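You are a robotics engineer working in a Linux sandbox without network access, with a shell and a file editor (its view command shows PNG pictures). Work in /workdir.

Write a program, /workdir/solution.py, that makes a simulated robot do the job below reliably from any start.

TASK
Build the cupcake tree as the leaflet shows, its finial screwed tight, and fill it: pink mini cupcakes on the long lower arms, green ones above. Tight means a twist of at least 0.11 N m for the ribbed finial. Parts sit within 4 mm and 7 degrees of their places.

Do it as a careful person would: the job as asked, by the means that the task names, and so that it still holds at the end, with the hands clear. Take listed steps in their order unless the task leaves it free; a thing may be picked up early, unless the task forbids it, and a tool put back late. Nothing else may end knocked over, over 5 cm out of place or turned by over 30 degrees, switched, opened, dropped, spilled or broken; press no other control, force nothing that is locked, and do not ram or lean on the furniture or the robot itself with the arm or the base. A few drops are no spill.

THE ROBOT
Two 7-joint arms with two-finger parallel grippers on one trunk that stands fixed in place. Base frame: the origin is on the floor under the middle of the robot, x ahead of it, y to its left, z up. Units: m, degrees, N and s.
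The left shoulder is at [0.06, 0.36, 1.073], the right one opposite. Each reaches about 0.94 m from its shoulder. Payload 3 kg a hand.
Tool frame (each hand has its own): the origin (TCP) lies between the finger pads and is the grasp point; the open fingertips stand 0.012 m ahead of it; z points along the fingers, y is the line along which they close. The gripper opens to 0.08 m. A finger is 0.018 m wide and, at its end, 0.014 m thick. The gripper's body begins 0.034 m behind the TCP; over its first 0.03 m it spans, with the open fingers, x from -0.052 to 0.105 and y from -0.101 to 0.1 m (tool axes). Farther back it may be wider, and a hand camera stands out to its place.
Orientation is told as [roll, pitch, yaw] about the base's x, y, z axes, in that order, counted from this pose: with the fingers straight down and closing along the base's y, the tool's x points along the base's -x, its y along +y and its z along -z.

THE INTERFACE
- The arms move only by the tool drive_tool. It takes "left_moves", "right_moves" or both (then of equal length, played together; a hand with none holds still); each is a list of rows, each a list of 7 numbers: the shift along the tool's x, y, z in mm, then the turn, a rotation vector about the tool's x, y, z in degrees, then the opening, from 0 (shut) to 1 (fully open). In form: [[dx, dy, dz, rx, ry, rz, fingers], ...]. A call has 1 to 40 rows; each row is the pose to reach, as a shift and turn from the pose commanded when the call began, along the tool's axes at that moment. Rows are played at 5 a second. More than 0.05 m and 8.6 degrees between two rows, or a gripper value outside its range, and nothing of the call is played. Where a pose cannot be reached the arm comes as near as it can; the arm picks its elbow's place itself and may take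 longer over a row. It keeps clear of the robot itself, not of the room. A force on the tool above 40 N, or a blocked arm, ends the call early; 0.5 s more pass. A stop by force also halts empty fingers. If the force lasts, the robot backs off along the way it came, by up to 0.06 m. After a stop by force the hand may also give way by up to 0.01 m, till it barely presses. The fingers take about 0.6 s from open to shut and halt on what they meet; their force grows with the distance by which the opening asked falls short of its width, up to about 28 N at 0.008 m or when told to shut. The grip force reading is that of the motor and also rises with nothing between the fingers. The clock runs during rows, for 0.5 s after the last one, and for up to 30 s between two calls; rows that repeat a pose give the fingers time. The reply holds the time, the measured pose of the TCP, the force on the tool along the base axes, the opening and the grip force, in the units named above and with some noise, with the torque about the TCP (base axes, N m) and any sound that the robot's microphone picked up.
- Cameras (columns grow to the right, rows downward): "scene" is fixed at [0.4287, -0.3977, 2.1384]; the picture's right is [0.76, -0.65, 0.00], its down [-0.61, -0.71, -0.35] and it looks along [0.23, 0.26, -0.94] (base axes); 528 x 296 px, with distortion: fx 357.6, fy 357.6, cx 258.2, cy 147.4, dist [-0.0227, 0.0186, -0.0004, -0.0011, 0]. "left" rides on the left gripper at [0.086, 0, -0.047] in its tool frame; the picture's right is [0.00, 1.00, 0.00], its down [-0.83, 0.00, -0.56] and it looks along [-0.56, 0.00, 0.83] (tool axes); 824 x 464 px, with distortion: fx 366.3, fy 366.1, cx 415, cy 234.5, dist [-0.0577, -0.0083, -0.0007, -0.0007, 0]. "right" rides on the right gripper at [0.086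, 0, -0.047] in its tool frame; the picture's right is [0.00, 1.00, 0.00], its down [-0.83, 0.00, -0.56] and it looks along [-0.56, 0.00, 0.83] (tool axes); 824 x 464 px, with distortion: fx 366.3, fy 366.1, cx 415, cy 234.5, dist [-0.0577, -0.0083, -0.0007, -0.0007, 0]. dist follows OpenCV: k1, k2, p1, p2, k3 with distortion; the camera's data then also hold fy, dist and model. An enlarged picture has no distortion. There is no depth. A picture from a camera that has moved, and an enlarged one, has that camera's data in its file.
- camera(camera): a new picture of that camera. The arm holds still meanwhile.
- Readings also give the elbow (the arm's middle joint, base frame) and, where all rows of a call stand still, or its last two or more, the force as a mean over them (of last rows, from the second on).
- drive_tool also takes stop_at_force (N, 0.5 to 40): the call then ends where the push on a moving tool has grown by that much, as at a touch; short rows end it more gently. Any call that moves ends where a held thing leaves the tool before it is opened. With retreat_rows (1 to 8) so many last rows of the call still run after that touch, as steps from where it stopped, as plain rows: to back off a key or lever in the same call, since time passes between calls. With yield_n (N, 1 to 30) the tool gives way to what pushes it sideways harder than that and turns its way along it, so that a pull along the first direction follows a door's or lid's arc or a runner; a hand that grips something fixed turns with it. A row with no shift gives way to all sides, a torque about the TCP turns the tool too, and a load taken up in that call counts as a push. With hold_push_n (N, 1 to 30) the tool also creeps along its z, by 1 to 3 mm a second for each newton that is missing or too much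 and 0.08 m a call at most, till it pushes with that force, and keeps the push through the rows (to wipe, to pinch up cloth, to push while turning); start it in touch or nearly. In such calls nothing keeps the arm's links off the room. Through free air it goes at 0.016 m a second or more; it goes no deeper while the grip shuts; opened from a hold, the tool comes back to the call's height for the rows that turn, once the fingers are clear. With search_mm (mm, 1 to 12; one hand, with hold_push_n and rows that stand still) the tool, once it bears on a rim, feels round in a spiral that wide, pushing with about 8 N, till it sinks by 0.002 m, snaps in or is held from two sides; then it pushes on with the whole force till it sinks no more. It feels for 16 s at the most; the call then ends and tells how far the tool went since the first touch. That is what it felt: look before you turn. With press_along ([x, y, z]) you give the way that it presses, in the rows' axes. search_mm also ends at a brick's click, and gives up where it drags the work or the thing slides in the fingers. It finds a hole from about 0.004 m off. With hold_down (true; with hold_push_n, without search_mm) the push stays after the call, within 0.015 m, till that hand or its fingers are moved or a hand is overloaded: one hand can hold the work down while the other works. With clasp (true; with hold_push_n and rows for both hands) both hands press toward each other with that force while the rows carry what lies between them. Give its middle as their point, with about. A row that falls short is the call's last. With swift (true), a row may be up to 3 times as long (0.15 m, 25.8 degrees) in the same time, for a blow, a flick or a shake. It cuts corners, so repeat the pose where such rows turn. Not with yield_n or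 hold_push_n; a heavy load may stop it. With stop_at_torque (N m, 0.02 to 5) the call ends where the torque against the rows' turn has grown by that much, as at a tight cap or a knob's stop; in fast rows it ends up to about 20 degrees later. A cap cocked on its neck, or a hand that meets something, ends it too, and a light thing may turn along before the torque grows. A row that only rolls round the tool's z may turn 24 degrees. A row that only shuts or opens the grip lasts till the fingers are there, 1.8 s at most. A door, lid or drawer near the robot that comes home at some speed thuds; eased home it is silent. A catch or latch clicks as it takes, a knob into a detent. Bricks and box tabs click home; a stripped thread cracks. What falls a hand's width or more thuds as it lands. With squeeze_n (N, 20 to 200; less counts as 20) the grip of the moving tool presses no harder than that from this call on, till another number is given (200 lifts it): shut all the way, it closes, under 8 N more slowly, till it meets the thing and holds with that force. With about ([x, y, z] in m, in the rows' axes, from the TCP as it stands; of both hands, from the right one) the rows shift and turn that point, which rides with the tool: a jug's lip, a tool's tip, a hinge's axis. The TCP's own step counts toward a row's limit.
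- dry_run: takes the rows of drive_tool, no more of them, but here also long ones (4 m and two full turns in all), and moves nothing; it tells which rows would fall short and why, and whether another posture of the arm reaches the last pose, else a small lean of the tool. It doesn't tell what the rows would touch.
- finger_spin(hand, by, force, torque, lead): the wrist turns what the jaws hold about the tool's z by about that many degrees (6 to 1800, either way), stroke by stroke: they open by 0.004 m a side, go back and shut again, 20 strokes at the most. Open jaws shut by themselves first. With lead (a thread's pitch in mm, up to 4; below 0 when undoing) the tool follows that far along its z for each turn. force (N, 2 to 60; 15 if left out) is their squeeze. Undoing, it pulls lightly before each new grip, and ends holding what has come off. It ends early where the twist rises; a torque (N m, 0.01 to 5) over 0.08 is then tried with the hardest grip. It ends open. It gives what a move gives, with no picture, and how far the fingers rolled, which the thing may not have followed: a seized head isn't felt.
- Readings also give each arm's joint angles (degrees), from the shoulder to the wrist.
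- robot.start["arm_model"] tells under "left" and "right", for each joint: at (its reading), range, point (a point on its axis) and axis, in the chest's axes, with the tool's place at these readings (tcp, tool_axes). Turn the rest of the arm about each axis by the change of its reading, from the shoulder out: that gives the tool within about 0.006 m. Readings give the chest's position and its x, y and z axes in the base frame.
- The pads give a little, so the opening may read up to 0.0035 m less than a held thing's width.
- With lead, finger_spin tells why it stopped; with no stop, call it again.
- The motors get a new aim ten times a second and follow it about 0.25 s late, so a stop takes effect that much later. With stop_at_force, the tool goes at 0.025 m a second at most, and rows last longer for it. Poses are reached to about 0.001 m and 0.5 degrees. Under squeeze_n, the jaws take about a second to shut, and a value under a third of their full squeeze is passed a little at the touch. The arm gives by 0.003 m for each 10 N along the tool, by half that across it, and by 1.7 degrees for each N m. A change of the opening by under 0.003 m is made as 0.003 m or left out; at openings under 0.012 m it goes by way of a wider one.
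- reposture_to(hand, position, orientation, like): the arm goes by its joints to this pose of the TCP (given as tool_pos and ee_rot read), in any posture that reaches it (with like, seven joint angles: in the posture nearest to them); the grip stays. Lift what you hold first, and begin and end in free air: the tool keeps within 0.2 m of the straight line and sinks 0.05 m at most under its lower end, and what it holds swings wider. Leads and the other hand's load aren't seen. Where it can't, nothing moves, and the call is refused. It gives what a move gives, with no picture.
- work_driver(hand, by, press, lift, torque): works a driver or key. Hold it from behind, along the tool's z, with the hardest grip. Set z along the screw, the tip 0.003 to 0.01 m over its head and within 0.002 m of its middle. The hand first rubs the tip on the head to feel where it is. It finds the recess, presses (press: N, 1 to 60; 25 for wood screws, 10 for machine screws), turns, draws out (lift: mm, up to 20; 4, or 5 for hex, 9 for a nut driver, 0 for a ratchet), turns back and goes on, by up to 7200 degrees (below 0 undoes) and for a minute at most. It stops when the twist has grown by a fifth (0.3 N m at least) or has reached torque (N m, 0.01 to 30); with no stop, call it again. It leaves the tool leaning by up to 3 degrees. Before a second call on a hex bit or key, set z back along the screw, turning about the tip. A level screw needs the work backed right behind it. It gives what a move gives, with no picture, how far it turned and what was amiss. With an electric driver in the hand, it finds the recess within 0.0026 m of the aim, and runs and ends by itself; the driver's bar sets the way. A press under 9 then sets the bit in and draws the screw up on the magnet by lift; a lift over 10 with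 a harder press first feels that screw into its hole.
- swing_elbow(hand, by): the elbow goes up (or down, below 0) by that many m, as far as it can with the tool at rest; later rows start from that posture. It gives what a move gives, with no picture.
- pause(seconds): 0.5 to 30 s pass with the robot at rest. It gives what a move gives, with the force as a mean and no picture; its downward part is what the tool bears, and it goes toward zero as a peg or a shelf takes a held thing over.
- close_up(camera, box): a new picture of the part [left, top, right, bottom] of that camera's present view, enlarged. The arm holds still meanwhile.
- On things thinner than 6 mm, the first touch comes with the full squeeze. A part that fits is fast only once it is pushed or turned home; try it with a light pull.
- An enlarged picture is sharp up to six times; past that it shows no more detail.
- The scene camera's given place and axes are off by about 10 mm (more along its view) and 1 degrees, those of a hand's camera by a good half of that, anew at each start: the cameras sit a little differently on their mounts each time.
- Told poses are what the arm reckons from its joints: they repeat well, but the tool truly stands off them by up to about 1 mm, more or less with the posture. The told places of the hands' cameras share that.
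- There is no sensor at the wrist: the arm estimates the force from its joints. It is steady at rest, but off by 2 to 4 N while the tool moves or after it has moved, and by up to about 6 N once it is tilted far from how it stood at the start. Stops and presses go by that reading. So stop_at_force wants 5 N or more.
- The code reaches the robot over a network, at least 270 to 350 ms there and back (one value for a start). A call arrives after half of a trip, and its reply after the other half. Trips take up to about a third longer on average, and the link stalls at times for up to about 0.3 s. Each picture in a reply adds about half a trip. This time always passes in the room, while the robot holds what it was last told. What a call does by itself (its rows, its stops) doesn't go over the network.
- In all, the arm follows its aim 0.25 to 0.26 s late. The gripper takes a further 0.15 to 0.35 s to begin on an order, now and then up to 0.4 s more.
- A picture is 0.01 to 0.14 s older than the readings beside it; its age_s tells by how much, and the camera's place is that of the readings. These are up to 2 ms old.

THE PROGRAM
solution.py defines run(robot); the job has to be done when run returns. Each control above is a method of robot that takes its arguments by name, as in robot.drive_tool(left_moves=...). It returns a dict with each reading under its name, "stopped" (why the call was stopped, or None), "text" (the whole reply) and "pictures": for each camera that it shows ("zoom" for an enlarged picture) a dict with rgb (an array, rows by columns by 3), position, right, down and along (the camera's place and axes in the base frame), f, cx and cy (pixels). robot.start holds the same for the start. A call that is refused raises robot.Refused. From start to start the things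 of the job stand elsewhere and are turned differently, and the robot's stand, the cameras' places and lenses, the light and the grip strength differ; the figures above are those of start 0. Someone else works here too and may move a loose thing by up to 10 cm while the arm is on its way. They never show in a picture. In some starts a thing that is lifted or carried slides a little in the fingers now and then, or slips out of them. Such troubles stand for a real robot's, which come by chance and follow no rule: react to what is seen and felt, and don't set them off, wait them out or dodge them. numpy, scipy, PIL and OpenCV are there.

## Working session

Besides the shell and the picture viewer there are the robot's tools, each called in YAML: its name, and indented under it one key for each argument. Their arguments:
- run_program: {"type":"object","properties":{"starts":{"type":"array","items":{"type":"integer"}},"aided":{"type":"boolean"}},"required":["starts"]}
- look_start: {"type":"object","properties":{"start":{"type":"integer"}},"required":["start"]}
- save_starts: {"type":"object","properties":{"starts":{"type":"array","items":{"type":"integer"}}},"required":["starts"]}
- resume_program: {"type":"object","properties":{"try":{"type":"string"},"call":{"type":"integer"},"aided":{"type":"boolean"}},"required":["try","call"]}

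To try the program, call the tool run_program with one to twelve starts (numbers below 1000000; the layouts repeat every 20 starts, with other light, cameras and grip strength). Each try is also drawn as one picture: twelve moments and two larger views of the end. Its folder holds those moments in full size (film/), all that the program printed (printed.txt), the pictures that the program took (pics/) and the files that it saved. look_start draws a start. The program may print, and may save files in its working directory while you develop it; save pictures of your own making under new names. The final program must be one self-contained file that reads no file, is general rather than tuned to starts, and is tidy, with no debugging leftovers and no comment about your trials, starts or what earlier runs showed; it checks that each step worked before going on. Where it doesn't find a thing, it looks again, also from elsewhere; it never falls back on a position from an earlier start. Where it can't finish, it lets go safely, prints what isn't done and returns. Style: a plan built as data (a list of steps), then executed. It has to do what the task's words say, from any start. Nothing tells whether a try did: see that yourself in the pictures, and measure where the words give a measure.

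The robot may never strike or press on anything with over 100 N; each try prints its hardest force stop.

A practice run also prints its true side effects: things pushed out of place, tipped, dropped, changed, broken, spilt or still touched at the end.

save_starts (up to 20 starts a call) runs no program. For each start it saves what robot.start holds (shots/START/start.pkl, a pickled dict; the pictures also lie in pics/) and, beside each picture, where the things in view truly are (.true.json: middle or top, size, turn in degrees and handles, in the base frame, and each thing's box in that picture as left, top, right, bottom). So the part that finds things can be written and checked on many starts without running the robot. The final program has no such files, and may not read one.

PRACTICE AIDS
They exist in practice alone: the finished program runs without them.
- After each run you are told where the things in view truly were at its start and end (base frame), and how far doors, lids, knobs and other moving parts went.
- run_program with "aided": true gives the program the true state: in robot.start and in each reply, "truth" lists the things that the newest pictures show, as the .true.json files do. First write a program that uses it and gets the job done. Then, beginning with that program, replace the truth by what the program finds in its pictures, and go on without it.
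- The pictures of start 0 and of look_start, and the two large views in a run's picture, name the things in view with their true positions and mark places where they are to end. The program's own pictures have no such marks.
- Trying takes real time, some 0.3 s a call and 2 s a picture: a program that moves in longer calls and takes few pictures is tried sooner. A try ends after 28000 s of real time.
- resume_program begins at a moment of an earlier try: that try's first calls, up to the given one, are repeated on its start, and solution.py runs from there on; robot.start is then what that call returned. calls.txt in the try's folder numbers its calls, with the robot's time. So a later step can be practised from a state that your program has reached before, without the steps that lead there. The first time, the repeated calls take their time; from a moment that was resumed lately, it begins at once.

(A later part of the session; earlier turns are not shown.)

```bash
cd /workdir; cat src/c_hand.py src/d_room.py
```

```text
# ---------------------------------------------------------------- the hands

TOOL = np.diag([-1.0, 1, -1, 1])
CAMERA = frame(-0.0857, 0, 0.0476, pitch=-34.21) @ np.diag([1.0, 1, -1, 1])[:, [1, 0, 2, 3]]
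FULL_OPENING, JAW_STEP, ROWS_PER_CALL = 0.08, 0.0028, 21
WRIST_HEIGHT, WRIST_OFFSET, WRIST_WIDTH, WRIST_RADIUS, STRETCH = 0.207, 0.088, 0.075, 0.055, 0.719
ROLL_MIDDLE, ROLL_RANGE = -45, 156


class Hand:
    def __init__(self, robot, side):
        self.robot, self.side, self.readings = robot, side, robot.start
        self.sign = 1 if side == "left" else -1
        self.shoulder = np.array(robot.start["chest position"]) + (0.06, 0.36 * self.sign, 0)
        self.home = frame(*self.shoulder + (0.36, 0.09 * self.sign, 0))
        self.optics = robot.start["pictures"][side]
        self.aim = told_pose(self.optics) @ inv(CAMERA)
        self.bias = self.aim[:3, 3] - self.reading("tool_pos")
        self.opening = min(FULL_OPENING, self.width)
        self.fix = np.eye(4)  # from the camera's told pose to its true one
        self.white = white_of(self.optics)
        self.load = None      # the part between the jaws
        self.grip = None      # the hand's pose in that part's frame
        self.source = None    # the hand's pose when it took the part

    def reading(self, name):
        return np.array(self.readings[f"{self.side}_{name}"])

    @property
    def width(self):
        return float(self.reading("gripper_width"))

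    @property
    def pose(self):
        pose = frame(*self.reading("tool_pos") + self.bias)
        pose[:3, :3] = Rotation.from_euler("xyz", self.reading("ee_rot"), degrees=True).as_matrix()
        return pose

    def bearing(self, poses):
        return np.arctan2(poses[..., 1, 3] - self.shoulder[1], poses[..., 0, 3] - self.shoulder[0]) / DEGREE

    def roll(self, poses):
        """The last joint's angle from the middle of its range."""
        return wrapped(self.sign * (heading(poses) - self.bearing(poses)) - ROLL_MIDDLE)

    def wrist(self, poses):
        """The wrist's middle, and the direction along its axle to the side where the forearm joins it."""
        axis = poses[..., :3, 2]
        top = poses[..., :3, 3] + WRIST_HEIGHT * axis
        outward = (top - self.shoulder) * (1, 1, 0)
        outward = unit(outward - axis * (outward * axis).sum(-1, keepdims=True))
        return top - WRIST_OFFSET * outward, self.sign * np.cross(outward, axis)

    def stretch_left(self, poses):
        return STRETCH - norm(self.wrist(poses)[0] - self.shoulder, axis=-1)

    def wrist_gap(self, poses, cloud):
        middle, along = self.wrist(poses)
        return cKDTree(cloud).query([middle, middle + WRIST_WIDTH * along])[0].min(0) - WRIST_RADIUS

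    def reach(self, poses):
        """How far the arm is from its limits; a degree of the wrist counts as a millimetre."""
        return np.minimum(self.stretch_left(poses), (ROLL_RANGE - abs(self.roll(poses))) * MM)

    def drawn_in(self, pose):
        """The pose, moved toward the shoulder if it is out of reach."""
        inward = unit((self.shoulder - pose[:3, 3]) * (1, 1, 0))
        return frame(*inward * max(0.0, 1.1 * (0.008 - self.stretch_left(pose)))) @ pose

    def glide(self, start, end, stride):
        """The poses of a straight move that turns the way that the wrist can."""
        turn = self.sign * (self.roll(end) - self.roll(start)) + self.bearing(end) - self.bearing(start)
        shift = end[:3, 3] - start[:3, 3]
        lean, last_lean = (step_of(inv(upright(pose)) @ pose) for pose in (start, end))
        count = int(max(norm(shift) / stride, np.hypot(turn, norm(last_lean - lean) / DEGREE) / 7.8)) + 1
        return [frame(*start[:3, 3] + share * shift, heading(start) + share * turn)
                @ motion(lean + share * (last_lean - lean)) for share in np.arange(1, count + 1) / count]

    def drive(self, poses, **options):
        """Plays the poses as rows, and tells why the arm stopped early if it did."""
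        for first in range(0, len(poses), ROWS_PER_CALL):
            batch = poses[first:first + ROWS_PER_CALL]
            rows = [[*step_of(TOOL @ inv(self.aim) @ pose @ TOOL) / spread(1, 1, 1, 1, 1, 1),
                     self.opening / FULL_OPENING] for pose in batch]
            self.readings = self.robot.drive_tool(**{self.side + "_moves": np.array(rows).tolist()}, **options)
            if self.readings["stopped"]:
                self.aim = self.pose
                return self.readings["stopped"]
            self.aim = batch[-1]
        return None

    def follow(self, poses):
        stopped = self.drive(poses)
        if stopped or gap(self.pose, poses[-1]) > 0.012:
            self.aim = self.pose
            raise Trouble(f"the {self.side} hand did not get where it should: {stopped or 'out of reach'}")

    def go(self, pose, stride=0.02):
        self.follow(self.glide(self.aim, pose, stride))

    def settle(self, pose):
        """Goes to a pose close by, and takes out the error with which the arm follows."""
        for _ in range(3):
            self.aim = self.pose
            self.go(pose)
            if norm(self.pose[:2, 3] - pose[:2, 3]) < 0.5 * MM:
                break

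    def feel(self, pose, force):
        """Moves slowly toward the pose, and tells whether it met something."""
        stopped = self.drive(self.glide(self.aim, pose, 0.02), stop_at_force=force)
        if stopped and "left the tool" in stopped:
            raise Trouble(f"the {self.side} hand lost what it held")
        return bool(stopped)

    def set_jaws(self, width, rows=3):
        self.opening = width
        self.drive([self.aim] * rows)

    def pinch(self, width):
        """Closes lightly on a soft part.

        Jaws that halt short of the opening asked go on to squeeze hard. So they close to just clear of the
        part, and are then asked for a little less than their shortest step, which takes them past their aim.
        """
        self.set_jaws(width + JAW_STEP, rows=1)
        for share in (0.83, 0.92):
            if self.width > width + JAW_STEP / 2:
                self.set_jaws(self.width - share * JAW_STEP, rows=1)
        self.opening = self.width + 0.5 * MM

    def tighten(self):
        """Screws for some turns, and tells whether the twist rose to the finial's torque."""
        self.readings = self.robot.finger_spin(hand=self.side, by=1800, force=20, torque=FINIAL_TORQUE,
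                                               lead=THREAD_PITCH_MM)
        self.aim, self.opening = self.pose, self.width
        return "rose to the torque" in self.readings["text"]

    def view(self):
        return View(self.robot.camera(camera=self.side)["pictures"][self.side], self.fix, self.white)

    def close_up(self, point, radius):
        lens = Lens(self.optics, self.pose @ CAMERA @ self.fix)
        share = max(1 / 6, 2 * radius * lens.scale(point) / lens.size[1])
        if share > 0.8:
            return self.view()
        half = share * lens.size / 2
        middle = np.clip(lens.project(point), half, lens.size - half)
        box = np.round(np.r_[middle - half, middle + half]).astype(int).tolist()
        return View(self.robot.close_up(camera=self.side, box=box)["pictures"]["zoom"], self.fix, self.white)


# ---------------------------------------------------------------- room to move

# The hand as boxes in mm, from (x, |y|, z) to (x, |y|, z); the fingers' y counts from their pads.
BODY = np.array([[(-28, -103, 34), (28, 103, 150)], [(28, -20, 45), (54, 20, 90)],
                 [(-118, -20, 44), (-28, 20, 90)]]) * MM
NECK_RADIUS, NECK_START = 0.046, 0.09
FINGERS = np.array([[(-9, 0, -12), (9, 14, 12)], [(-11, 6, 15), (11, 27, 34)]]) * MM
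BODY_CORNERS = np.vstack([block(*box.T) for box in BODY])
FINGER_ALLOWANCE = 0.008  # the fingers may pass this much closer than the body
HOLDER_HEIGHT = 0.035     # of the racks and blocks on the mat
TIGHT, AMPLE = 0.004, 0.014
# Where the foot may go: the grid's spacing, how far, by which turns, and how reluctantly
SITE_SEARCHES = [(0.011, 0.046, range(-24, 25, 4), 0), (0.018, 0.15, range(-30, 30, 6), 2.5)]


def clearance(poses, opening, cloud, floor):
    """For each pose of a hand, its gap to the cloud of points and to the holders on the mat."""
    gaps = carried(poses, BODY_CORNERS)[..., 2].min(-1) - floor - HOLDER_HEIGHT
    low, high = poses[:, :3, 3].min(0), poses[:, :3, 3].max(0)
    cloud = cloud[((cloud > low - (0.16, 0.16, 0.035)) & (cloud < high + (0.16, 0.16, 1))).all(1)]
    if len(cloud):
        local = ((cloud - poses[:, None, :3, 3]) @ poses[:, :3, :3]).astype(np.float32).T
        local[1] = abs(local[1])
        beside, below = np.hypot(local[0], local[1]) - NECK_RADIUS, NECK_START - local[2]
        gaps = np.minimum(gaps, np.where(below > 0, np.hypot(np.maximum(beside, 0), below), beside).min(0))
        for boxes, allowance in ((BODY, 0), (FINGERS + (0, opening / 2, 0), FINGER_ALLOWANCE)):
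            for first, last in boxes.astype(np.float32)[..., None, None]:
                beyond = np.maximum(first - local, local - last)
                distance = np.sqrt((np.maximum(beyond, 0) ** 2).sum(0)) + np.minimum(beyond.max(0), 0)
                gaps = np.minimum(gaps, distance.min(0) + allowance)
    return gaps


class Move(NamedTuple):
    margin: float
    hand: Hand
    part: Part
    seat: int
    turn: np.ndarray  # to the like-shaped pose of the part that goes onto the seat
    grip: np.ndarray  # the hand's pose in that frame


class Room:
    """The mat's height and the parts, as far as they are known."""

    def __init__(self, floor=None, parts=()):
        self.floor, self.parts = floor, list(parts)
        self.holders = np.zeros((0, 3))

    def cloud(self, without=None):
        return np.vstack([self.holders] + [part.points for part in self.parts if part is not without])

    def loose(self, kind):
        return [part for part in self.parts if part.kind is kind and not part.seat]

    def placed(self, name):
        return sorted((part for part in self.parts if part.seat and part.seat[0] == name), key=lambda part: part.seat)

    def seats(self, step):
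        """The step's seats, each as its base and its pose."""
        return [(base, base.pose @ seat) for base in self.placed(step.base) for seat in step.seats]

    def empty_seats(self, step):
        taken = [part.seat[1] for part in self.placed(step.name)]
        return [number for number in range(len(self.seats(step))) if number not in taken]

    def perched(self, step):
        """The loose parts that lie on the step's empty seats, each with the seat's number."""
        return [(part, number) for part in self.loose(step.kind) for number in self.empty_seats(step)
                if norm(part.mark - carried(self.seats(step)[number][1], step.kind.mark)) < 0.025]

    def after(self, step):
        """The room as it will be after that step."""
        moved = self.loose(step.kind)[:len(self.seats(step))]
        return Room(self.floor, [part for part in self.parts if part not in moved]
                    + [Part(step.kind, pose, (step.name, number)) for number, (_, pose) in enumerate(self.seats(step))])

    def after_move(self, step, move):
        return Room(self.floor, [part for part in self.parts if part is not move.part]
                    + [Part(step.kind, self.seats(step)[move.seat][1], (step.name, move.seat))])

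    def margin(self, hand, poses, without=None):
        cloud = self.cloud(without)
        return np.min([hand.reach(poses), hand.wrist_gap(poses, cloud),
                       clearance(poses, hand.opening, cloud, self.floor)], axis=0)

    def route(self, hand, end):
        """The rows of the best way there: straight, or else up, across and down."""
        cloud, start = self.cloud(hand.load), hand.aim
        nearby = cKDTree(cloud) if hand.load else None
        options = [[start, end]] + [
            [start, *(hand.drawn_in(raised(pose, height - pose[2, 3])) for pose in (start, end)), end]
            for height in max(start[2, 3], end[2, 3]) + np.arange(0, 0.22, 0.03)]
        rated = []
        for corners in options:
            poses = np.array([start] + [pose for leg in zip(corners, corners[1:]) for pose in hand.glide(*leg, 0.015)])
            gaps = np.min([hand.reach(poses) + AMPLE, hand.wrist_gap(poses, cloud),
                           clearance(poses, hand.opening, cloud, self.floor or 0)], axis=0)
            if hand.load:
                points = carried(poses @ inv(hand.grip), hand.load.kind.hull)
                gaps = np.minimum(gaps, nearby.query(points, distance_upper_bound=0.03)[0].min(1) - 0.003)
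            if gaps.min() >= min(0.001, gaps[0] - 0.002):
                rated.append((len(poses) + np.exp((0.016 - gaps) / 0.0025).sum(), corners))
        if not rated:
            raise Trouble(f"there is no free way for the {hand.side} hand")
        _, corners = min(rated, key=lambda rating: rating[0])
        stride = 0.035 if hand.load else 0.045
        return [pose for leg in zip(corners, corners[1:]) for pose in (*hand.glide(*leg, stride), leg[1])]

    def viewpoints(self, hand, part, yaw):
        """Poses on several sides from which the hand sees the part well, the best first."""
        cloud, rated = self.cloud(part) - part.mark, []
        stands = [(pitch, ahead, height) for pitch in (0, -12, -24)
                  for ahead, height in ((0, 0.06), (0.01, 0.09), (0.03, 0.12), (0.05, 0.16), (0.08, 0.22))]
        for turn in (0, 25, -25, 50, -50, 90, -90, 135, -135, 180):
            poses = np.array([frame(*part.mark, yaw + turn, pitch) @ frame(-ahead, 0, height)
                              for pitch, ahead, height in stands])
            sights = unit((poses @ CAMERA)[:, :3, 3] - part.mark)
            along = sights @ cloud.T
            hidden = ((along > 0.015) & ((cloud ** 2).sum(1) - along ** 2 < 0.025 ** 2)).sum(1)
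            costs = np.array(stands) @ (-0.004, 0, 1) + 0.001 * abs(turn) + 0.002 * hidden
            costs[self.margin(hand, poses) < 0.01] = np.inf
            rated.append((costs.min(), poses[costs.argmin()]))
        return [pose for cost, pose in sorted(rated, key=lambda rating: rating[0]) if cost < np.inf]


class Ways:
    """The ways in which the hands can bring these parts to the empty seats of a step."""

    def __init__(self, room, hands, step, parts, grips, known_gaps=None):
        kind, cloud = step.kind, room.cloud()
        self.hands, self.parts, self.kind, self.grips = hands, parts, kind, grips
        self.seats = {number: room.seats(step)[number][1] for number in room.empty_seats(step)}
        self.leans = np.arcsin(grips[:, 2, 0]) / DEGREE
        self.picks, self.places, self.gaps = {}, {}, known_gaps or {}
        for part in parts:
            stages = part.pose @ raised(grips, np.linspace(0, kind.hover, 3))
            gaps = [clearance(poses, kind.opening, cloud, room.floor) for poses in stages]
            steepness = 0.0002 * np.maximum(np.arccos(stages[0, :, 2, 2].clip(-1, 1)) / DEGREE - 16, 0)
            for hand in hands:
                margins = np.min([*gaps, *hand.reach(stages), hand.wrist_gap(stages[0], cloud)], axis=0)
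                self.picks[part, hand] = np.minimum(margins, AMPLE) - steepness
        for number, seat in self.seats.items():
            top = max(step.depth + APPROACH, step.stop + kind.hover)
            stages = raised(seat @ grips, np.linspace(step.stop, top, 3))
            if number not in self.gaps:
                filled = np.r_[cloud, carried(raised(seat, step.stop), kind.hull)]
                self.gaps[number] = [clearance(poses, kind.opening, filled, room.floor) for poses in stages]
            for hand in hands:
                margins = np.min([*self.gaps[number], *hand.reach(stages)], axis=0)
                self.places[number, hand] = np.minimum(margins, AMPLE) - 0.0001 * abs(self.leans)

    def best(self, part, number):
        grips = self.grips
        turns = heading(grips)[:, None] - heading(grips)
        unlike = abs(wrapped(turns, self.kind.symmetry)) + abs(self.leans[:, None] - self.leans) > 0.1
        moves = []
        for hand in self.hands:
            before, after = (hand.roll(pose @ grips) for pose in (part.pose, self.seats[number]))
            margins = np.minimum(self.picks[part, hand][:, None], self.places[number, hand])
            margins -= unlike + 5e-6 * (abs(before[:, None] - after) + 2 * abs(after))
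            pick, place = np.unravel_index(margins.argmax(), margins.shape)
            moves.append(Move(margins.max(), hand, part, number, frame(yaw=turns[pick, place]), grips[place]))
        return max(moves, key=lambda move: move.margin)

    def share_out(self):
        """A move from the kit for each seat, the tightest first."""
        loose = [part for part in self.parts if not part.seat]
        table = {(part, number): self.best(part, number) for part in loose for number in self.seats}
        plans = [sorted((table[pair] for pair in zip(order, self.seats)), key=lambda move: move.margin)
                 for order in permutations(loose, len(self.seats))]
        return max(plans, key=lambda plan: [round(move.margin, 4) for move in plan])


def next_move(room, hands, step, grips):
    """The move to make next. It must not block those that follow.

    A cupcake that no hand can take straight to its seat is handed on by way of another seat.
    """
    def tightest(move):
        then = room.after_move(step, move)
        rest = Ways(then, hands, step, then.loose(step.kind), grips).share_out()
        return min(later.margin for later in [move] + rest)

    relays = room.placed(step.name) if step.kind.soft else []
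    ways = Ways(room, hands, step, room.loose(step.kind) + relays, grips)
    if room.perched(step):
        return ways.best(*room.perched(step)[0])
    plan = ways.share_out()
    if not step.kind.soft:
        return max(plan, key=tightest)
    easy = [move for move in plan if move.margin > TIGHT]
    return easy[0] if easy else max(plan[:1] + [ways.best(part, plan[0].seat) for part in relays],
                                    key=lambda move: move.margin)


def choose_site(room, hands, foot):
    """Rehearses the plan with the foot shifted and turned a little, for the most room in all its steps.

    Gives the like-shaped pose of the foot from which the tree counts, and that pose at the best site.
    """
    known_gaps = {}

    def crowding(site, total, bound):
        rooms = [Room(room.floor, [part for part in room.parts if part is not foot] + [Part(FOOT, site, ("foot", 0))])]
        for step in PLAN[1:-1]:
            rooms.append(rooms[-1].after(step))
        for step, then in reversed(list(zip(PLAN[1:], rooms))):
            parts = [] if step.kind.soft else then.loose(step.kind)
            ways = Ways(then, hands, step, parts, step.kind.grips, known_gaps.get(step.name))
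            known_gaps[step.name] = ways.gaps
            margins = ([move.margin for move in ways.share_out()] if parts else
                       [max(ways.places[number, hand].max() for hand in hands) for number in ways.seats])
            total += np.exp(-np.array(margins) / 0.003).sum()
            if total > bound:
                break
        return total

    neighbours = cKDTree(room.cloud(foot)[:, :2])
    best = np.inf, None, None
    for spacing, radius, turns, penalty in SITE_SEARCHES:
        for shift in sorted(block(*[np.arange(-8, 9) * spacing] * 2, [0]), key=norm):
            cost = penalty + norm(shift)
            if norm(shift) > radius or (shift.any() and neighbours.query((foot.mark + shift)[:2])[0] < 0.09):
                continue
            for count, turn in product((0, 60), turns):
                if cost < best[0]:
                    start = foot.pose @ frame(yaw=count)
                    site = frame(*shift) @ start @ frame(yaw=turn)
                    best = min(best, (crowding(site, cost, best[0]), start, site), key=lambda option: option[0])
    return best[1:]
```

```bash
cd /workdir; cat src/e_job.py
```

```text
# ---------------------------------------------------------------- the job

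LOOKOUTS = [(0.66, 0.22, 1.05), (0.7, 0.34, 1.05), (0.72, 0.15, 1.06), (0.56, 0.3, 1.08)]  # x, |y|, z
LOOKOUT_PITCH = 12
TABLE_HEIGHT, TABLE_SPAN = 0.78, 0.15  # where the mat is looked for
# The hand's yaw and pitch, and where it has the target: ahead, aside and below
CALIBRATION_VIEWS = [(0, 0, 0.04, 0, 0.16), (0, 18, 0, 0, 0.09), (55, 0, 0.02, 0.04, 0.1), (0, -12, 0.03, -0.04, 0.09),
                     (-60, -8, -0.02, 0, 0.07), (-115, 8, 0.02, 0, 0.08), (-170, 0, -0.03, 0, 0.12)]
PART_SPANS = [spread(3, 3, 1, 1, 1, 4), spread(7, 7, 2, 1, 1, 8)]
GRIP_SPANS = [spread(0.6, 1, 5, 0.5, 6, 0.5), spread(4, 1, 8, 0.5, 10, 0.5), spread(10, 1, 14, 2, 25, 3)]
# Where a part is tried next if it does not go in: mm, mm and degrees from its seat
TRIES = [(0, 0, 0), (0, 0, 0), (1.4, 0, 3), (-1.4, 0, -3), (0, 1.4, -3), (0, -1.4, 3)]
FELT_HOME, SEEN_HOME = 0.0025, 0.006  # how near its seat a part must be felt, and be seen after that
SEEN_LEVEL = 7 * DEGREE
SLIDE = 0.008  # how far a part may slide between the fingers without its showing
HOLDER_DEPTH = 0.03
SETBACKS_IN_A_ROW, MOVES_PER_STEP = 5, 12


class Job:
    def __init__(self, robot):
        self.hands = [Hand(robot, side) for side in ("left", "right")]
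        self.room = Room()
        self.kit = None  # the room as it was first seen

    # -- moving

    def travel(self, hand, pose):
        if gap(hand.aim, pose) > MM:
            hand.follow(self.room.route(hand, pose))

    def make_way(self, hand):
        for other in self.hands:
            if other is not hand:
                self.travel(other, other.home)

    def nearest_hand(self, point):
        hand = min(self.hands, key=lambda hand: norm(hand.shoulder - point))
        self.make_way(hand)
        return hand

    # -- looking

    def survey(self, floor_span=MM):
        """Finds the loose parts anew, from one place after another until the whole kit is accounted for."""
        found, views = [part for part in self.room.parts if part.seat], []
        for x, y, z in LOOKOUTS:
            for hand in sorted(self.hands, key=lambda hand: hand.sign * hand.aim[1, 3]):
                hand.opening = FULL_OPENING
                self.travel(hand, frame(x, y * hand.sign, z, pitch=LOOKOUT_PITCH))
                views.append(hand.view())
            if self.room.floor is None:
                fits = [fit for view in views[-2:] for fit in view.search(HUB, 2, TABLE_HEIGHT, TABLE_SPAN)]
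                floors = [fit.pose[2, 3] for fit in fits if fit.edges > 0.7]
                if not floors:
                    continue
                self.room.floor = np.median(floors)
            if self.kit:
                found += [part for part in self.room.parts
                          if part not in found and any(view.shows(part) for view in views[-2:])]
            found += take_stock(views[-2:], self.room.floor, floor_span, found)
            if len(found) == sum(KIT.values()):
                break
        for kind in KIT:
            if self.kit and kind.tilts and lacking(kind, found):
                found += find_fallen(views, kind, self.room.floor, found)
        self.room.parts = found

    def calibrate(self, hand, target):
        """Finds how the hand's camera sits, from views of one part. Gives the mat's height as it saw it."""
        self.make_way(hand)
        sightings, misfit = [], np.inf
        for yaw, pitch, ahead, aside, height in CALIBRATION_VIEWS:
            poses = raised(frame(*target.mark, yaw * hand.sign, pitch) @ frame(-ahead, -aside, height),
                           np.arange(0, 0.05, 0.01))
            poses = poses[self.room.margin(hand, poses) > 0.01]
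            if not len(poses):
                continue
            self.travel(hand, poses[0])
            slack = 14 if len(sightings) < 3 else 7
            view = hand.close_up(target.mark, target.kind.size + slack * MM)
            fit = view.locate(target.kind, target.pose, spread(slack, slack, slack, 1.5, 1.5, 6))
            if fit.good:
                sightings.append((view.told, inv(view.pose) @ fit.pose))
                hand.fix, target.pose, misfit = adjust_camera(sightings, target)
        if len(sightings) < 5 or misfit > 0.5 * MM:
            hand.fix = np.eye(4)
            raise Trouble(f"the {hand.side} camera's views of a {target.kind.name} do not agree")
        return target.mark[2] - target.kind.mark[2] - target.kind.rest

    def measure(self, hand, part, yaw=None, spans=PART_SPANS):
        """Refines a part's pose: from where the hand is, or else from the side that the yaw gives."""
        kind = part.kind
        viewpoints = self.room.viewpoints(hand, part, heading(hand.aim) if yaw is None else yaw)
        for pose in ([hand.aim] if yaw is None else []) + viewpoints[:2]:
            self.travel(hand, pose)
            for _ in range(2):
                attempts = [(part.pose, span) for span in spans] + ([] if part.seat else kind.upsets(part.pose))
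                fit = hand.close_up(part.mark, kind.size + 0.004).best_fit(kind, attempts)
                if not fit.good:
                    break
                before, part.pose = part.mark, fit.pose
                if norm(part.mark - before) < 0.005:
                    return
        raise Missing(part)

    def check(self, hand, part):
        """Makes sure, from where the hand is, that a part has not been moved."""
        fit = hand.view().locate(part.kind, part.pose, PART_SPANS[-1])
        if not fit.good or norm(carried(fit.pose, part.kind.mark) - part.mark) > SEEN_HOME:
            raise Missing(part)

    def check_neighbours(self, hand, part):
        """Makes sure that no cupcake has been put down beside the part."""
        view = hand.view()
        for kind in (PINK, GREEN):
            for fit in view.search(kind, 1, self.room.floor, MM, self.room.parts):
                stray = Part(kind, fit.pose)
                if norm(stray.mark - part.mark) < 0.1 and not any(map(stray.overlaps, self.room.parts)):
                    self.room.parts.append(stray)
                    raise Trouble(f"a {kind.name} has been moved")

    def inspect(self, hand, part, step, number, yaw=None):
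        """Looks whether the part sits in that seat. One that sits askew counts as loose."""
        self.measure(hand, part, yaw)
        _, seat = self.room.seats(step)[number]
        if norm(part.mark - carried(seat, part.kind.mark)) < SEEN_HOME and norm((part.pose - seat)[:3, 2]) < SEEN_LEVEL:
            part.seat = step.name, number

    def inspect_empty_seats(self, step):
        for number in self.room.empty_seats(step):
            part = Part(step.kind, self.room.seats(step)[number][1])
            hand = self.nearest_hand(part.mark)
            self.room.parts.append(part)
            try:
                self.inspect(hand, part, step, number, hand.bearing(part.pose))
            except Missing:
                self.room.parts.remove(part)
            if not lacking(step.kind, self.room.parts):
                break

    def measure_grip(self, hand, least_slide=0.0):
        """Finds how the load sits between the jaws."""
        kind = hand.load.kind
        view = hand.close_up(carried(hand.pose @ inv(hand.grip), kind.mark), kind.size + 0.008)
        pose = view.told @ inv(CAMERA)
        attempts = [(pose @ inv(hand.grip), span) for span in GRIP_SPANS]
        fit = view.best_fit(kind.gripped(hand.grip), attempts, pose, lead=0.25)
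        if not fit.good:
            raise Trouble(f"the {kind.name} does not sit in the {hand.side} hand as it should")
        if gap(pose, fit.pose @ hand.grip) > least_slide:
            hand.grip = inv(fit.pose) @ pose

    def still_holds(self, hand):
        kind = hand.load.kind
        if not kind.soft:
            return hand.width > kind.width / 2
        return hand.view().colour_scores(kind, hand.pose @ inv(hand.grip))[0] > 0.4

    # -- handling

    def pick(self, hand, part, grip, lift):
        """Picks the part up, unless a close look shows that another grip should be chosen."""
        kind, expected = part.kind, part.pose
        hand.opening = kind.opening
        self.travel(hand, part.pose @ raised(grip, kind.hover))
        self.check_neighbours(hand, part)
        self.measure(hand, part)
        if gap(expected, part.pose) > 0.008 and self.room.margin(hand, part.pose @ grip[None])[0] < TIGHT:
            return False
        over = part.pose @ raised(grip, kind.hover)
        if gap(hand.aim, over) > 0.012:
            self.travel(hand, over)
        hand.settle(part.pose @ raised(grip, kind.hover - 0.015))
        if hand.feel(part.pose @ grip, force=6 if kind.soft else 8):
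            hand.go(over)
            raise Trouble(f"the {hand.side} hand met something over the {kind.name}")
        if kind.soft:
            hand.pinch(kind.width)
        else:
            hand.set_jaws(0.0)
        hand.load, hand.grip, hand.source, part.seat = part, inv(part.pose) @ hand.pose, hand.pose, None
        if abs(hand.width - kind.width) > 0.003:
            self.release(hand)
            raise Trouble(f"the {hand.side} hand did not get hold of the {kind.name}")
        hand.go(raised(hand.aim, lift), stride=0.012)
        if not self.still_holds(hand):
            raise Trouble(f"the {kind.name} did not come along with the {hand.side} hand")
        if kind is not FOOT:
            self.measure_grip(hand, least_slide=0.005)
        return True

    def release(self, hand):
        kind, hand.load = hand.load.kind, None
        hand.set_jaws(kind.opening)
        hand.go(raised(hand.aim, kind.hover))

    def lower(self, hand, seat, depth, stop):
        """Feels the load down along the seat's axis, and tells whether it got there."""
        def height():
            return (inv(seat) @ hand.pose @ inv(hand.grip))[2, 3]

        soft = hand.load.kind.soft
        goal = stop if stop or soft else -SLIDE
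        for force in (6, 9, 12):
            before = height()
            touched = hand.feel(hand.aim @ inv(hand.grip) @ frame(z=goal - before) @ hand.grip, force)
            if height() < stop + FELT_HOME:
                return touched or goal == stop
            if soft or height() > min(before - MM, depth - 0.002):
                break
        return goal != stop and height() < SLIDE

    def carry(self, hand, seat, depth, stop):
        """Brings the load over a seat, if the hand has room there as it now holds the load."""
        poses = seat @ raised(hand.grip, np.array([stop, depth + APPROACH]))
        if self.room.margin(hand, poses, hand.load).min() < -0.006:
            raise Trouble(f"the {hand.load.kind.name} has slid too far in the {hand.side} hand")
        if gap(hand.aim, poses[-1]) > 0.008:
            self.travel(hand, poses[-1])

    def insert(self, hand, seat, depth, stop=0.0):
        """Brings the load into a seat. Where it catches, it is lifted and tried a little aside."""
        self.carry(hand, seat, depth, stop)
        for x, y, yaw in TRIES:
            self.measure_grip(hand)
            self.carry(hand, seat, depth, stop)
            aim = seat @ frame(x * MM, y * MM, 0, yaw)
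            hand.settle(aim @ frame(z=depth + 0.004) @ hand.grip)
            if self.lower(hand, aim, depth, stop):
                return
            hand.go(aim @ frame(z=depth + APPROACH) @ hand.grip)
        raise Trouble(f"the {hand.load.kind.name} does not go in")

    def grip_for_shift(self, hand, part, site, grips):
        hand.opening = part.kind.opening
        margins = np.min([self.room.margin(hand, pose @ raised(grips, height), part)
                          for pose in (part.pose, site) for height in (0, part.kind.hover)], axis=0)
        preference = abs(wrapped(heading(site @ grips) - hand.bearing(site))) + 100 * abs(grips[:, 2, 0])
        best = np.argmax(np.minimum(margins, 0.03) - 2e-5 * preference)
        if margins[best] < 0:
            raise Trouble(f"no hand has room to move the {part.kind.name}")
        return grips[best]

    def fetch(self, part):
        """Stands a part that has got out of easy reach in its place in the kit."""
        site = frame(*self.kit.loose(part.kind)[0].pose[:2, 3], self.room.floor, heading(part.pose))
        hand = self.nearest_hand(part.mark)
        if self.pick(hand, part, self.grip_for_shift(hand, part, site, part.kind.more_grips), part.kind.hover):
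            self.insert(hand, site, HOLDER_DEPTH)
            part.pose = site
            self.release(hand)

    def empty_hands(self):
        """Puts back what a hand still holds."""
        for hand in self.hands:
            if hand.load and self.still_holds(hand):
                try:
                    self.insert(hand, hand.load.pose, HOLDER_DEPTH)
                except Trouble:
                    self.travel(hand, raised(hand.source, hand.load.kind.hover))
                    hand.feel(hand.source, force=6)
            if hand.load:
                self.release(hand)

    # -- steps

    def prepare(self):
        self.room = Room()
        self.survey(floor_span=0.01)
        floors = []
        for hand in self.hands:
            targets = self.room.loose(HUB) + self.room.loose(LONG_ARM)
            if not targets:
                raise Trouble("the kit is not to be seen")
            x, y, z = LOOKOUTS[0]
            floors.append(self.calibrate(hand, min(targets, key=lambda part: norm(part.mark - (x, y * hand.sign, z)))))
        self.room.floor = np.mean(floors)

    def note_kit(self):
        unseen = [kind.name for kind in KIT if lacking(kind, self.room.parts)]
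        if unseen:
            raise Trouble("not to be found: " + ", ".join(unseen))
        self.kit = Room(self.room.floor, map(copy, self.room.parts))
        self.room.holders = np.vstack([carried(part.pose, ring(*part.kind.holder, 24) * MM)
                                       for part in self.room.parts if part.kind.holder])

    def place_foot(self, step):
        foot, = self.room.loose(FOOT)
        hand = self.nearest_hand(foot.mark)
        self.measure(hand, foot, hand.bearing(foot.pose), spans=())
        foot.pose, site = choose_site(self.room, self.hands, foot)
        if self.pick(hand, foot, self.grip_for_shift(hand, foot, site, FOOT.grips), lift=0.015):
            hand.go(raised(site @ hand.grip, 0.015), stride=0.012)
            foot.pose = site
            hand.go(site @ hand.grip, stride=0.005)
            self.release(hand)
            self.measure(hand, foot)
            foot.seat = step.name, 0

    def place_next(self, step):
        kind = step.kind
        move = next_move(self.room, self.hands, step, kind.grips)
        if move.margin < MM and kind.more_grips is not None:
            if step.screw:
                return self.fetch(move.part)
            move = max(move, next_move(self.room, self.hands, step, kind.more_grips), key=lambda move: move.margin)
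        margin, hand, part, number, turn, grip = move
        if margin < -0.003:
            raise Trouble(f"no hand has room to place a {kind.name}")
        part.pose = part.pose @ turn
        self.make_way(hand)
        base, seat = self.room.seats(step)[number]
        hand.opening = kind.opening
        if not self.room.perched(step):
            self.measure(hand, base, heading(seat @ grip))
            _, seat = self.room.seats(step)[number]
        if not self.pick(hand, part, grip, kind.hover):
            return None
        if base.kind is FOOT:
            self.carry(hand, seat, step.depth, step.stop)
            self.check(hand, base)
        self.insert(hand, seat, step.depth, step.stop)
        tight = not step.screw or any(hand.tighten() for _ in range(5))
        part.pose = seat
        self.release(hand)
        if not tight:
            raise Trouble(f"the {kind.name} does not get tight")
        return self.inspect(hand, part, step, number)

    def to_do(self, step):
        return len(self.room.empty_seats(step)) if step.base else 1 - len(self.room.placed(step.name))

    def do(self, step):
        if lacking(step.kind, self.room.parts) and not step.screw:
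            self.inspect_empty_seats(step)
        for part, number in [] if step.screw else self.room.perched(step):
            hand = self.nearest_hand(part.mark)
            self.inspect(hand, part, step, number, hand.bearing(part.pose))
        if len(self.room.loose(step.kind)) < self.to_do(step):
            raise Trouble(f"a {step.kind.name} is not to be found")
        for _ in range(MOVES_PER_STEP):
            if not self.to_do(step):
                return
            (self.place_next if step.base else self.place_foot)(step)
        raise Trouble(f"a {step.kind.name} does not stay in its place")

    def work(self):
        self.empty_hands()
        if not self.kit:
            self.prepare()
        self.survey()
        if not self.kit:
            self.note_kit()
        for step in PLAN:
            self.do(step)

    def progress(self):
        return sum(bool(part.seat) for part in self.room.parts)

    def finish(self):
        self.empty_hands()
        for hand in self.hands:
            self.travel(hand, hand.home)


def run(robot):
    job = Job(robot)
    setbacks = []  # how far the job had got at each
    while setbacks.count(job.progress()) < SETBACKS_IN_A_ROW:
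        try:
            job.work()
            break
        except (Trouble, robot.Refused) as trouble:
            print("Setback:", trouble)
            if isinstance(trouble, Missing) and trouble.part.kind is FOOT:
                trouble.part.seat = None
            setbacks.append(job.progress())
    try:
        job.finish()
    except (Trouble, robot.Refused) as trouble:
        print("The hands could not be drawn back:", trouble)
    undone = list(dropwhile(lambda step: not job.to_do(step), PLAN))
    print("Not done: " + ", ".join(step.name for step in undone) if undone else "The tree is built and filled.")
```

```bash
cd /workdir; sed -n 1,28p src/b_vision.py; cat dev/harness.py dev/build.py dev/ed.py; cat dev/exp2.py; cat dev/t22.py; cat dev/lib.py
```

```text
# ---------------------------------------------------------------- pictures

# Colours as (log red/green, log blue/green), counted from white.
MAT_TINT = np.array([-0.14, 0.15])
PALETTE = [("mat", *MAT_TINT), ("pale", 0.0, 0.0), ("pale", 0.04, -0.08), ("pink", 0.39, 0.11),
           ("green", -0.19, -0.46), ("wood", 0.13, -0.26), ("wood", 0.19, -0.36), ("paper", 0.32, -0.17),
           ("brass", 0.22, -0.62), ("brass", 0.08, -0.5), ("brass", 0.0, -0.36), ("brass", 0.4, -1.0)]
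BLUR_STEP = 1.5


def tints(image):
    logs = np.log(image + 2)
    return logs[..., [0, 2]] - logs[..., [1]]


def white_of(picture):
    """The camera's colour cast, from the mat as the bluest thing in view."""
    tint = tints(cv2.blur(picture["rgb"].astype(np.float32), (7, 7))).reshape(-1, 2)
    blueness = tint[:, 1] - tint[:, 0]
    return np.median(tint[blueness > np.quantile(blueness, 0.97) - 0.1], axis=0) - MAT_TINT


def told_pose(picture):
    pose = np.eye(4)
    pose[:3, :3] = Rotation.from_matrix(np.c_[picture["right"], picture["down"], picture["along"]]).as_matrix()
    pose[:3, 3] = picture["position"]
    return pose

"""dev tail: logs fits, keeps pictures and job states. Appended to the source by dev/build.py"""
import pickle as _pk, os as _os, time as _time, traceback as _tb
np.set_printoptions(precision=2,suppress=True,linewidth=200)
_KINDS={k.name:k for k in KIT}
class _P(_pk.Pickler):
    def persistent_id(s,o):
        if isinstance(o,Kind): return ('kind',o.name)
        if isinstance(o,_Robot): return ('robot',)
        if isinstance(o,type) and o in(Hand,Room,Part,Job): return ('class',o.__name__)
class _U(_pk.Unpickler):
    def persistent_load(s,p): return _KINDS[p[1]] if p[0]=='kind' else _R if p[0]=='robot' else globals()[p[1]]
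_R=None; _N=[0]; _T0=_time.time()
TRUE={'foot':('cupcake tree foot',(0,0,.02)),'post':('six-sided post',(0,0,.104)),'hub':('arm hub',(0,0,.04)),'long arm':('long cup arm',(.055,0,-.0017)),'short arm':('short cup arm',(.035,0,-.0017)),
 'pink cupcake':('pink mini cupcake',(0,0,.0243)),'green cupcake':('green mini cupcake',(0,0,.0243)),'finial':('finial',(0,0,.018))}
class _Robot:
    def __init__(s,r,n=0): s.r=r; s.start=r.start; s.Refused=r.Refused; s.n=n; s.truth=[]; s.seen=[]; s.pic=None; s.t=0; s.lastread=n
    def __getattr__(s,name):
        def f(**k):
            r=getattr(s.r,name)(**k); s.n+=1
            if isinstance(r.get('truth'),list):
                s.truth=r['truth']
                if r.get('pictures'):
                    new=[t for t in s.truth if not any(t['name']==o['name'] and norm(np.subtract(t['centre'],o['centre']))<0.006 for o in s.seen)]
                    if new and s.n>6: print('  #%d truth new:'%s.n,[(t['name'],t['centre'],t['yaw'],t['tilt']) for t in new if t['centre'][2]<0.8 or t['tilt']>3]) if any(t['centre'][2]<0.8 or t['tilt']>3 for t in new) else None
                    s.seen+=new
            if r.get('pictures'): s.pic=list(r['pictures'].values())[0]
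            if 'left_tool_pos' in r: s.t=r['time_s']; s.lastread=s.n
            if r['stopped'] or name=='finger_spin':
                h='left' if 'left_moves' in k or k.get('hand')=='left' else 'right'
                print('  #%d %s F'%(s.n,name),r[h+'_force'],'w',r[h+'_gripper_width'],' | '.join(l for l in r['text'].split('\n') if not l.startswith(('left','right','chest','time_s','truth')))[:300 if name=='finger_spin' else 110])
            elif 'sound' in r['text'] or 'hear' in r['text']: print('  #%d'%s.n,[l for l in r['text'].split('\n') if 'sound' in l or 'hear' in l])
            return r
        return f
def _err(kind,pose):
    name,c=TRUE[kind.name]; c=carried(pose,np.array(c)); T=[t for t in _R.truth if name in t['name']]
    if not T: return ''
    t=min(T,key=lambda t:norm(c-t['centre']))
    return 'err %s yaw %.1f (true tilt %s)'%((c-t['centre'])*1000,wrapped(heading(pose)-t['yaw']-0,60 if kind.name in('foot','post') else kind.symmetry),t['tilt'])
_locate=View.locate; _search=View.search; _quiet=[0]
def _s(s,*a,**k):
    _quiet[0]+=1
    try: return _search(s,*a,**k)
    finally: _quiet[0]-=1
def _l(s,kind,guess,span,pivot=None):
    f=_locate(s,kind,guess,span,pivot)
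    if not _quiet[0]:
        name='%03d_%s'%(_R.n,kind.name.split()[0]); name+='x'*len([x for x in _os.listdir('.') if x.startswith(name) and x.endswith('jpg')]); d=inv(pivot if pivot is not None else guess@frame(*kind.mark)); d=step_of(d@f.pose@inv(guess)@inv(d))/spread(1,1,1,1,1,1)
        print('  #%d %s%s e%.2f c%.2f moved'%(_R.n,kind.name,' held' if pivot is not None else '',f.edges,f.colours),d.round(1),_err(kind,f.pose),'' if f.good else 'BAD')
        im=np.clip(s.image,0,255).astype(np.uint8); e=kind.edges[kind.edges[:,2]>=kind.sunk-1e-6]
        e=s.showing(e,f.pose); px,ac=s.trace(e,f.pose)
        if len(px):
            t,ok=s.nearest_edges(px,ac,3); tol=max(1.0,0.25*MM*s.scale(carried(f.pose,kind.mark)))
            for p,q,o in zip(px,t,ok):
                if abs(p).max()<2000: cv2.circle(im,(int(p[0]*16),int(p[1]*16)),20,(0,255,0) if o>.3 and norm(p-q)<tol else (255,0,0),-1,cv2.LINE_AA,4)
        cv2.imwrite(name+'.jpg',im[...,::-1])
        _pk.dump(dict(pic=_R.pic,fix=inv(s.told)@s.pose,white=s.white,kind=kind.name,guess=guess,span=span,pivot=pivot,truth=_R.truth,fit=f.pose),open(name+'.pkl','wb'))
    return f
_shows=View.shows
def _sh(s,*a,**k):
    _quiet[0]+=1
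    try: return _shows(s,*a,**k)
    finally: _quiet[0]-=1
View.locate=_l; View.search=_s; View.shows=_sh
_vinit=View.__init__
def _vi(s,p,fix,white): _vinit(s,p,fix,white); s.white=white
View.__init__=_vi
def _wrap(cls,name,before=None,after=None):
    f=getattr(cls,name)
    def g(s,*a,**k):
        if before: before(s,*a,**k)
        r=f(s,*a,**k)
        if after: after(s,r,*a,**k)
        return r
    setattr(cls,name,g)
def _state(job,step):
    print('== %s call %d t %.0f'%(step.name,_R.lastread,_R.t),flush=True)
    _P(open('state%d.pk'%_R.lastread,'wb')).dump(job)
_wrap(Job,'place_next',_state); _wrap(Job,'place_foot',_state)
def _stock(job,r,*a,**k):
    print('  survey floor %.4f'%(job.room.floor or 0),len(job.room.parts),[(p.kind.name[:3],*(p.pose[:3,3]*1000).round().astype(int).tolist(),round(heading(p.pose))) for p in job.room.parts if not p.seat])
_wrap(Job,'survey',None,_stock)
_wrap(Job,'calibrate',None,lambda j,r,h,t:print('  fix',h.side,step_of(h.fix)/spread(1,1,1,1,1,1),'target',t.mark*1000,'floor %.4f'%r))
_wrap(Job,'pick',lambda j,h,p,g,*a,**k:print('  pick',h.side,p.kind.name,p.pose[:3,3]*1000,'yaw %.0f lean %.0f'%(heading(p.pose@g),-np.degrees(np.arcsin(g[2,0])))),lambda j,r,h,*a,**k:print('  holds w %.4f f %s'%(h.width,h.reading('gripper_force')),'J',h.reading('joint angles').round()))
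_wrap(Hand,'feel',None,lambda h,r,pose,force:print('  #%d feel %d N'%(_R.n,force),r,'off',(h.pose[:3,3]-pose[:3,3])*1000,'F',h.reading('force'),'J7 %.0f model %.0f'%(h.reading('joint angles')[6],h.roll(h.pose)-45)))
_pinch=Hand.pinch; _sj=Hand.set_jaws
def _pn(h,width):
    rec=[]
    def sj(s,w,rows=3): w0=s.width; _sj(s,w,rows); rec.append('%.1f>%.1f:%.1f(%.1f)%s'%(w0*1e3,w*1e3,s.width*1e3,s.reading('gripper_force'),'S' if s.readings['stopped'] else ''))
    Hand.set_jaws=sj
    try: _pinch(h,width)
    finally: Hand.set_jaws=_sj
    print('  #%d pinch'%_R.n,*rec)
Hand.pinch=_pn
_adj=adjust_camera
def adjust_camera(s,p):
    r=_adj(s,p); print('     misfit %.2f'%(r[2]*1000),step_of(r[0])/spread(1,1,1,1,1,1)); return r
_run=run; _Job=Job
def run(robot):
    global _R,Job
    _R=_Robot(robot,RESUME[1] if RESUME else 0)
    if RESUME:
        job=_U(open('/workdir/runs/%s/state%d.pk'%RESUME,'rb')).load(); _sv=_Job.survey
        def _once(s,*a,**k): _Job.survey=_sv
        _Job.survey=_once
        _Job.__init__=lambda s,r:s.__dict__.update(job.__dict__)
    if STOP: del PLAN[STOP:]
    import sys; out=sys.stdout; sys.stdout=open('log.txt','w',buffering=1)
    try: _run(_R)
    except Exception: print(_tb.format_exc()[-900:])
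    sys.stdout=out; print(''.join(l[:200].rstrip()+'\n' for l in open('log.txt') if l.startswith(('Setback','Not','Trace')) or 'Error' in l)[:900],end='')
    print('calls',_R.n,'time',_R.t,'cpu %.0f wall %.0f'%(_time.process_time(),_time.time()-_T0))
import sys,glob
src=''.join(open(f).read() for f in sorted(glob.glob('/workdir/src/?_*.py')))
a=sys.argv[1:]
if a and a[0]=='final': open('/workdir/solution.py','w').write(src); print(len(src.split('\n')),'lines'); sys.exit()
res=(a[0],int(a[1])) if len(a)>1 else None
open('/workdir/solution.py','w').write(src+'\n\nRESUME=%r; STOP=%r\n'%(res,None)+open('/workdir/dev/harness.py').read())
def sub(f,a,b):
    f='/workdir/src/'+{'a':'a_shapes.py','b':'b_vision.py','c':'c_hand.py','d':'d_room.py','e':'e_job.py'}.get(f,'../dev/'+f)
    s=open(f).read(); assert s.count(a)==1,(f,a,s.count(a)); open(f,'w').write(s.replace(a,b))
def between(f,a,b,new):
    f='/workdir/src/'+{'a':'a_shapes.py','b':'b_vision.py','c':'c_hand.py','d':'d_room.py','e':'e_job.py'}.get(f,'../dev/'+f)
    s=open(f).read(); assert s.count(a)==1,(f,a,s.count(a)); i=s.index(a); j=s.index(b,i) if b else len(s); open(f,'w').write(s[:i]+new+s[j:])

def _run(robot):
    job=Job(robot); L,R=job.hands
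    for h in job.hands: h.source=None
    cakes=job.room.loose(GREEN)+job.room.loose(PINK)
    def true(part): return min((t for t in robot.truth if 'cupcake' in t['name'] and 'mini' in t['name']),key=lambda t:norm(t['centre']-part.mark))
    def onto(h,part,yaw,lean=0):
        h.opening=.056; job.make_way(h); g=inv(part.pose)@frame(*carried(part.pose,(0,0,.0245)),yaw,lean)
        job.travel(h,part.pose@raised(g,.055)); job.measure(h,part); h.settle(part.pose@raised(g,.04)); h.feel(part.pose@g,6)
    def step(h,w,rows=1):
        h.set_jaws(w*MM,rows)
        return '%.1f:%.1f(%.1f)%s'%(w,h.width*1e3,h.reading('gripper_force'),'S' if h.readings['stopped'] else '')
    def rel(h,part):
        h.view(); t=true(part); return '%s t%s'%((carried(inv(h.pose),np.array(t['centre']))*1e3).round(0),t['tilt'])
    part=cakes[3]
    for w1 in (44.8,45.3,45.8,46.2,46.5,46.8):
        onto(R,part,0); out=[step(R,w1)]; out.append(step(R,R.width*1e3-2.3)); R.opening=R.width+.5*MM
        low=R.aim; R.go(raised(low,.006),.012); a=R.aim; out.append(rel(R,part))
        for k in range(2):
            R.drive([frame(0,y,0)@a for y in (-.035,-.07,-.07,-.035,0,0)*2]); out.append(rel(R,part))
        R.drive([raised(a,z) for z in (.035,.035,0,0)*2]); out.append(rel(R,part))
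        R.readings=robot.pause(seconds=10); out.append(rel(R,part)); out.append('w %.1f f %.1f'%(R.width*1e3,R.reading('gripper_force')))
        print('X',' | '.join(out),flush=True)
        R.feel(raised(low,.001),6); step(R,56); R.go(raised(R.aim,.055)); R.view(); t=true(part); part.pose[:2,3]=t['centre'][:2]
        if t['tilt']>10: break
    for part,ws in zip(cakes[:3],[(41,38,35),(41,38,35,32,29),(0,)]):
        onto(R,part,0 if part.mark[1]<-.4 else 45)
        for w in ws:
            o=step(R,w); R.readings=robot.pause(seconds=2); R.view(); print('X',part.mark.round(3),o,'pause %.1f(%.1f)'%(R.width*1e3,R.reading('gripper_force')),true(part),[l for l in R.readings['text'].split('\n') if not l.startswith(('left','right','chest','time_s','truth'))])
        step(R,56,3); R.go(raised(R.aim,.055)); R.close_up(part.mark,.04); print('X after',true(part))
from lib import *
def view(f):
    p=picture(f); import os; side='right' if 'right' in f or 'zoom' in f else 'left'
    return View(p,np.eye(4),white_of(picture(os.path.dirname(f)+'/000_%s.png'%side)))
def tilt(p): return np.degrees(np.arccos(p[2,2]))
def hyp(k,pose,key,tilts):
    c=carried(pose,np.array((0,0,key))); z=carried(pose,k.mark)[2]
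    for t in tilts:
        for h in range(0,360,30) if t else [0]:
            g=frame(*c,h,t)@frame(z=-key); yield raised(g,z-carried(g,k.mark)[2])
if __name__=='__main__':
  for run,names,k in (('027_start28',['403_zoom','404_zoom','427_zoom','454_zoom','486_zoom','488_zoom','490_zoom','402_right','395_right','368_zoom'],PINK),):
    for n in names:
        v=view('../runs/%s/pics/%s.png'%(run,n)); sp=v.spots('pink',np.full(3000,.784)); sp=sp[norm(sp[:,:2]-(.63,-.33),axis=1)<.06]
        g=frame(*np.median(sp,0)[:2],.75); f0=v.locate(k,g,spread(7,7,2,1,1,3)); t=time.time()
        fits=[v.locate(k,p,spread(8,10,12,16,10,8)) for p in hyp(k,f0.pose,.034,(0,74,125))]
        o=np.argsort([-f.edges*f.good for f in fits]); b=fits[o[0]]
        print(n,'up e%.2f c%.2f'%f0[1:],'best',[('%.2f'%fits[i].edges,round(tilt(fits[i].pose)),round(np.degrees(np.arctan2(*fits[i].pose[1::-1,2])))) for i in o[:4]],'c%.2f'%b.colours,carried(b.pose,k.mark)*1000,'%.1fs'%(time.time()-t))
        cv2.imwrite('../pics/ly_%s.png'%n,overlay(v,k,b.pose)[...,::-1])
import sys,glob,pickle,time
def source(parts='abcdef'):
    return ''.join(open(f).read() for f in sorted(glob.glob('/workdir/src/?_*.py')) if f.split('/')[-1][0] in parts)
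exec(compile(source('abcdef'),'solution','exec'))
np.set_printoptions(precision=2,suppress=True,linewidth=170)
def overlay(v,kind,pose,im=None,edges=None):
    im=np.clip(v.image,0,255).astype(np.uint8).copy() if im is None else im
    e=kind.edges[kind.edges[:,2]>=kind.sunk-1e-6] if edges is None else edges
    e=v.showing(e,pose); px,ac=v.trace(e,pose); t,ok=v.nearest_edges(px,ac,3)
    tol=max(1.0,0.25*MM*v.scale(carried(pose,kind.mark)))
    for p,q,o in zip(px,t,ok):
        if abs(p).max()<2000: cv2.circle(im,(int(p[0]*16),int(p[1]*16)),18,(0,255,0) if o>0.3 and norm(p-q)<tol else (255,0,0),-1,cv2.LINE_AA,4)
    return im
def kit():
    P=[Part(FOOT,frame(.795,-.05,.75,0)),Part(POST,frame(.855,-.21,.754,30)),Part(HUB,frame(.655,-.19,.75,30)),Part(HUB,frame(.743,-.19,.75,30)),Part(FINIAL,frame(.8,-.31,.75))]
    for y in(-.272,-.347,-.422): P+=[Part(PINK,frame(.655,y,.75)),Part(GREEN,frame(.73,y,.75))]
    for y in(.052,.16,.268): P+=[Part(SHORT_ARM,frame(.655,y,.78)),Part(LONG_ARM,frame(.655,y+.054,.78))]
    return P
def load(f): return pickle.load(open(f,'rb'))
def classes(v):
    C=dict(mat=(60,80,140),pale=(255,255,255),pink=(255,0,255),green=(0,255,0),wood=(120,70,30),paper=(255,0,0),brass=(255,220,0))
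    im=np.zeros(v.image.shape,np.uint8)
    for k,m in v.masks.items(): im[m]=C[k]
    return im
def picture(f):
    import json
    p=json.load(open(f[:-4]+'.json')); p['rgb']=cv2.imread(f)[...,::-1].copy(); return p
```

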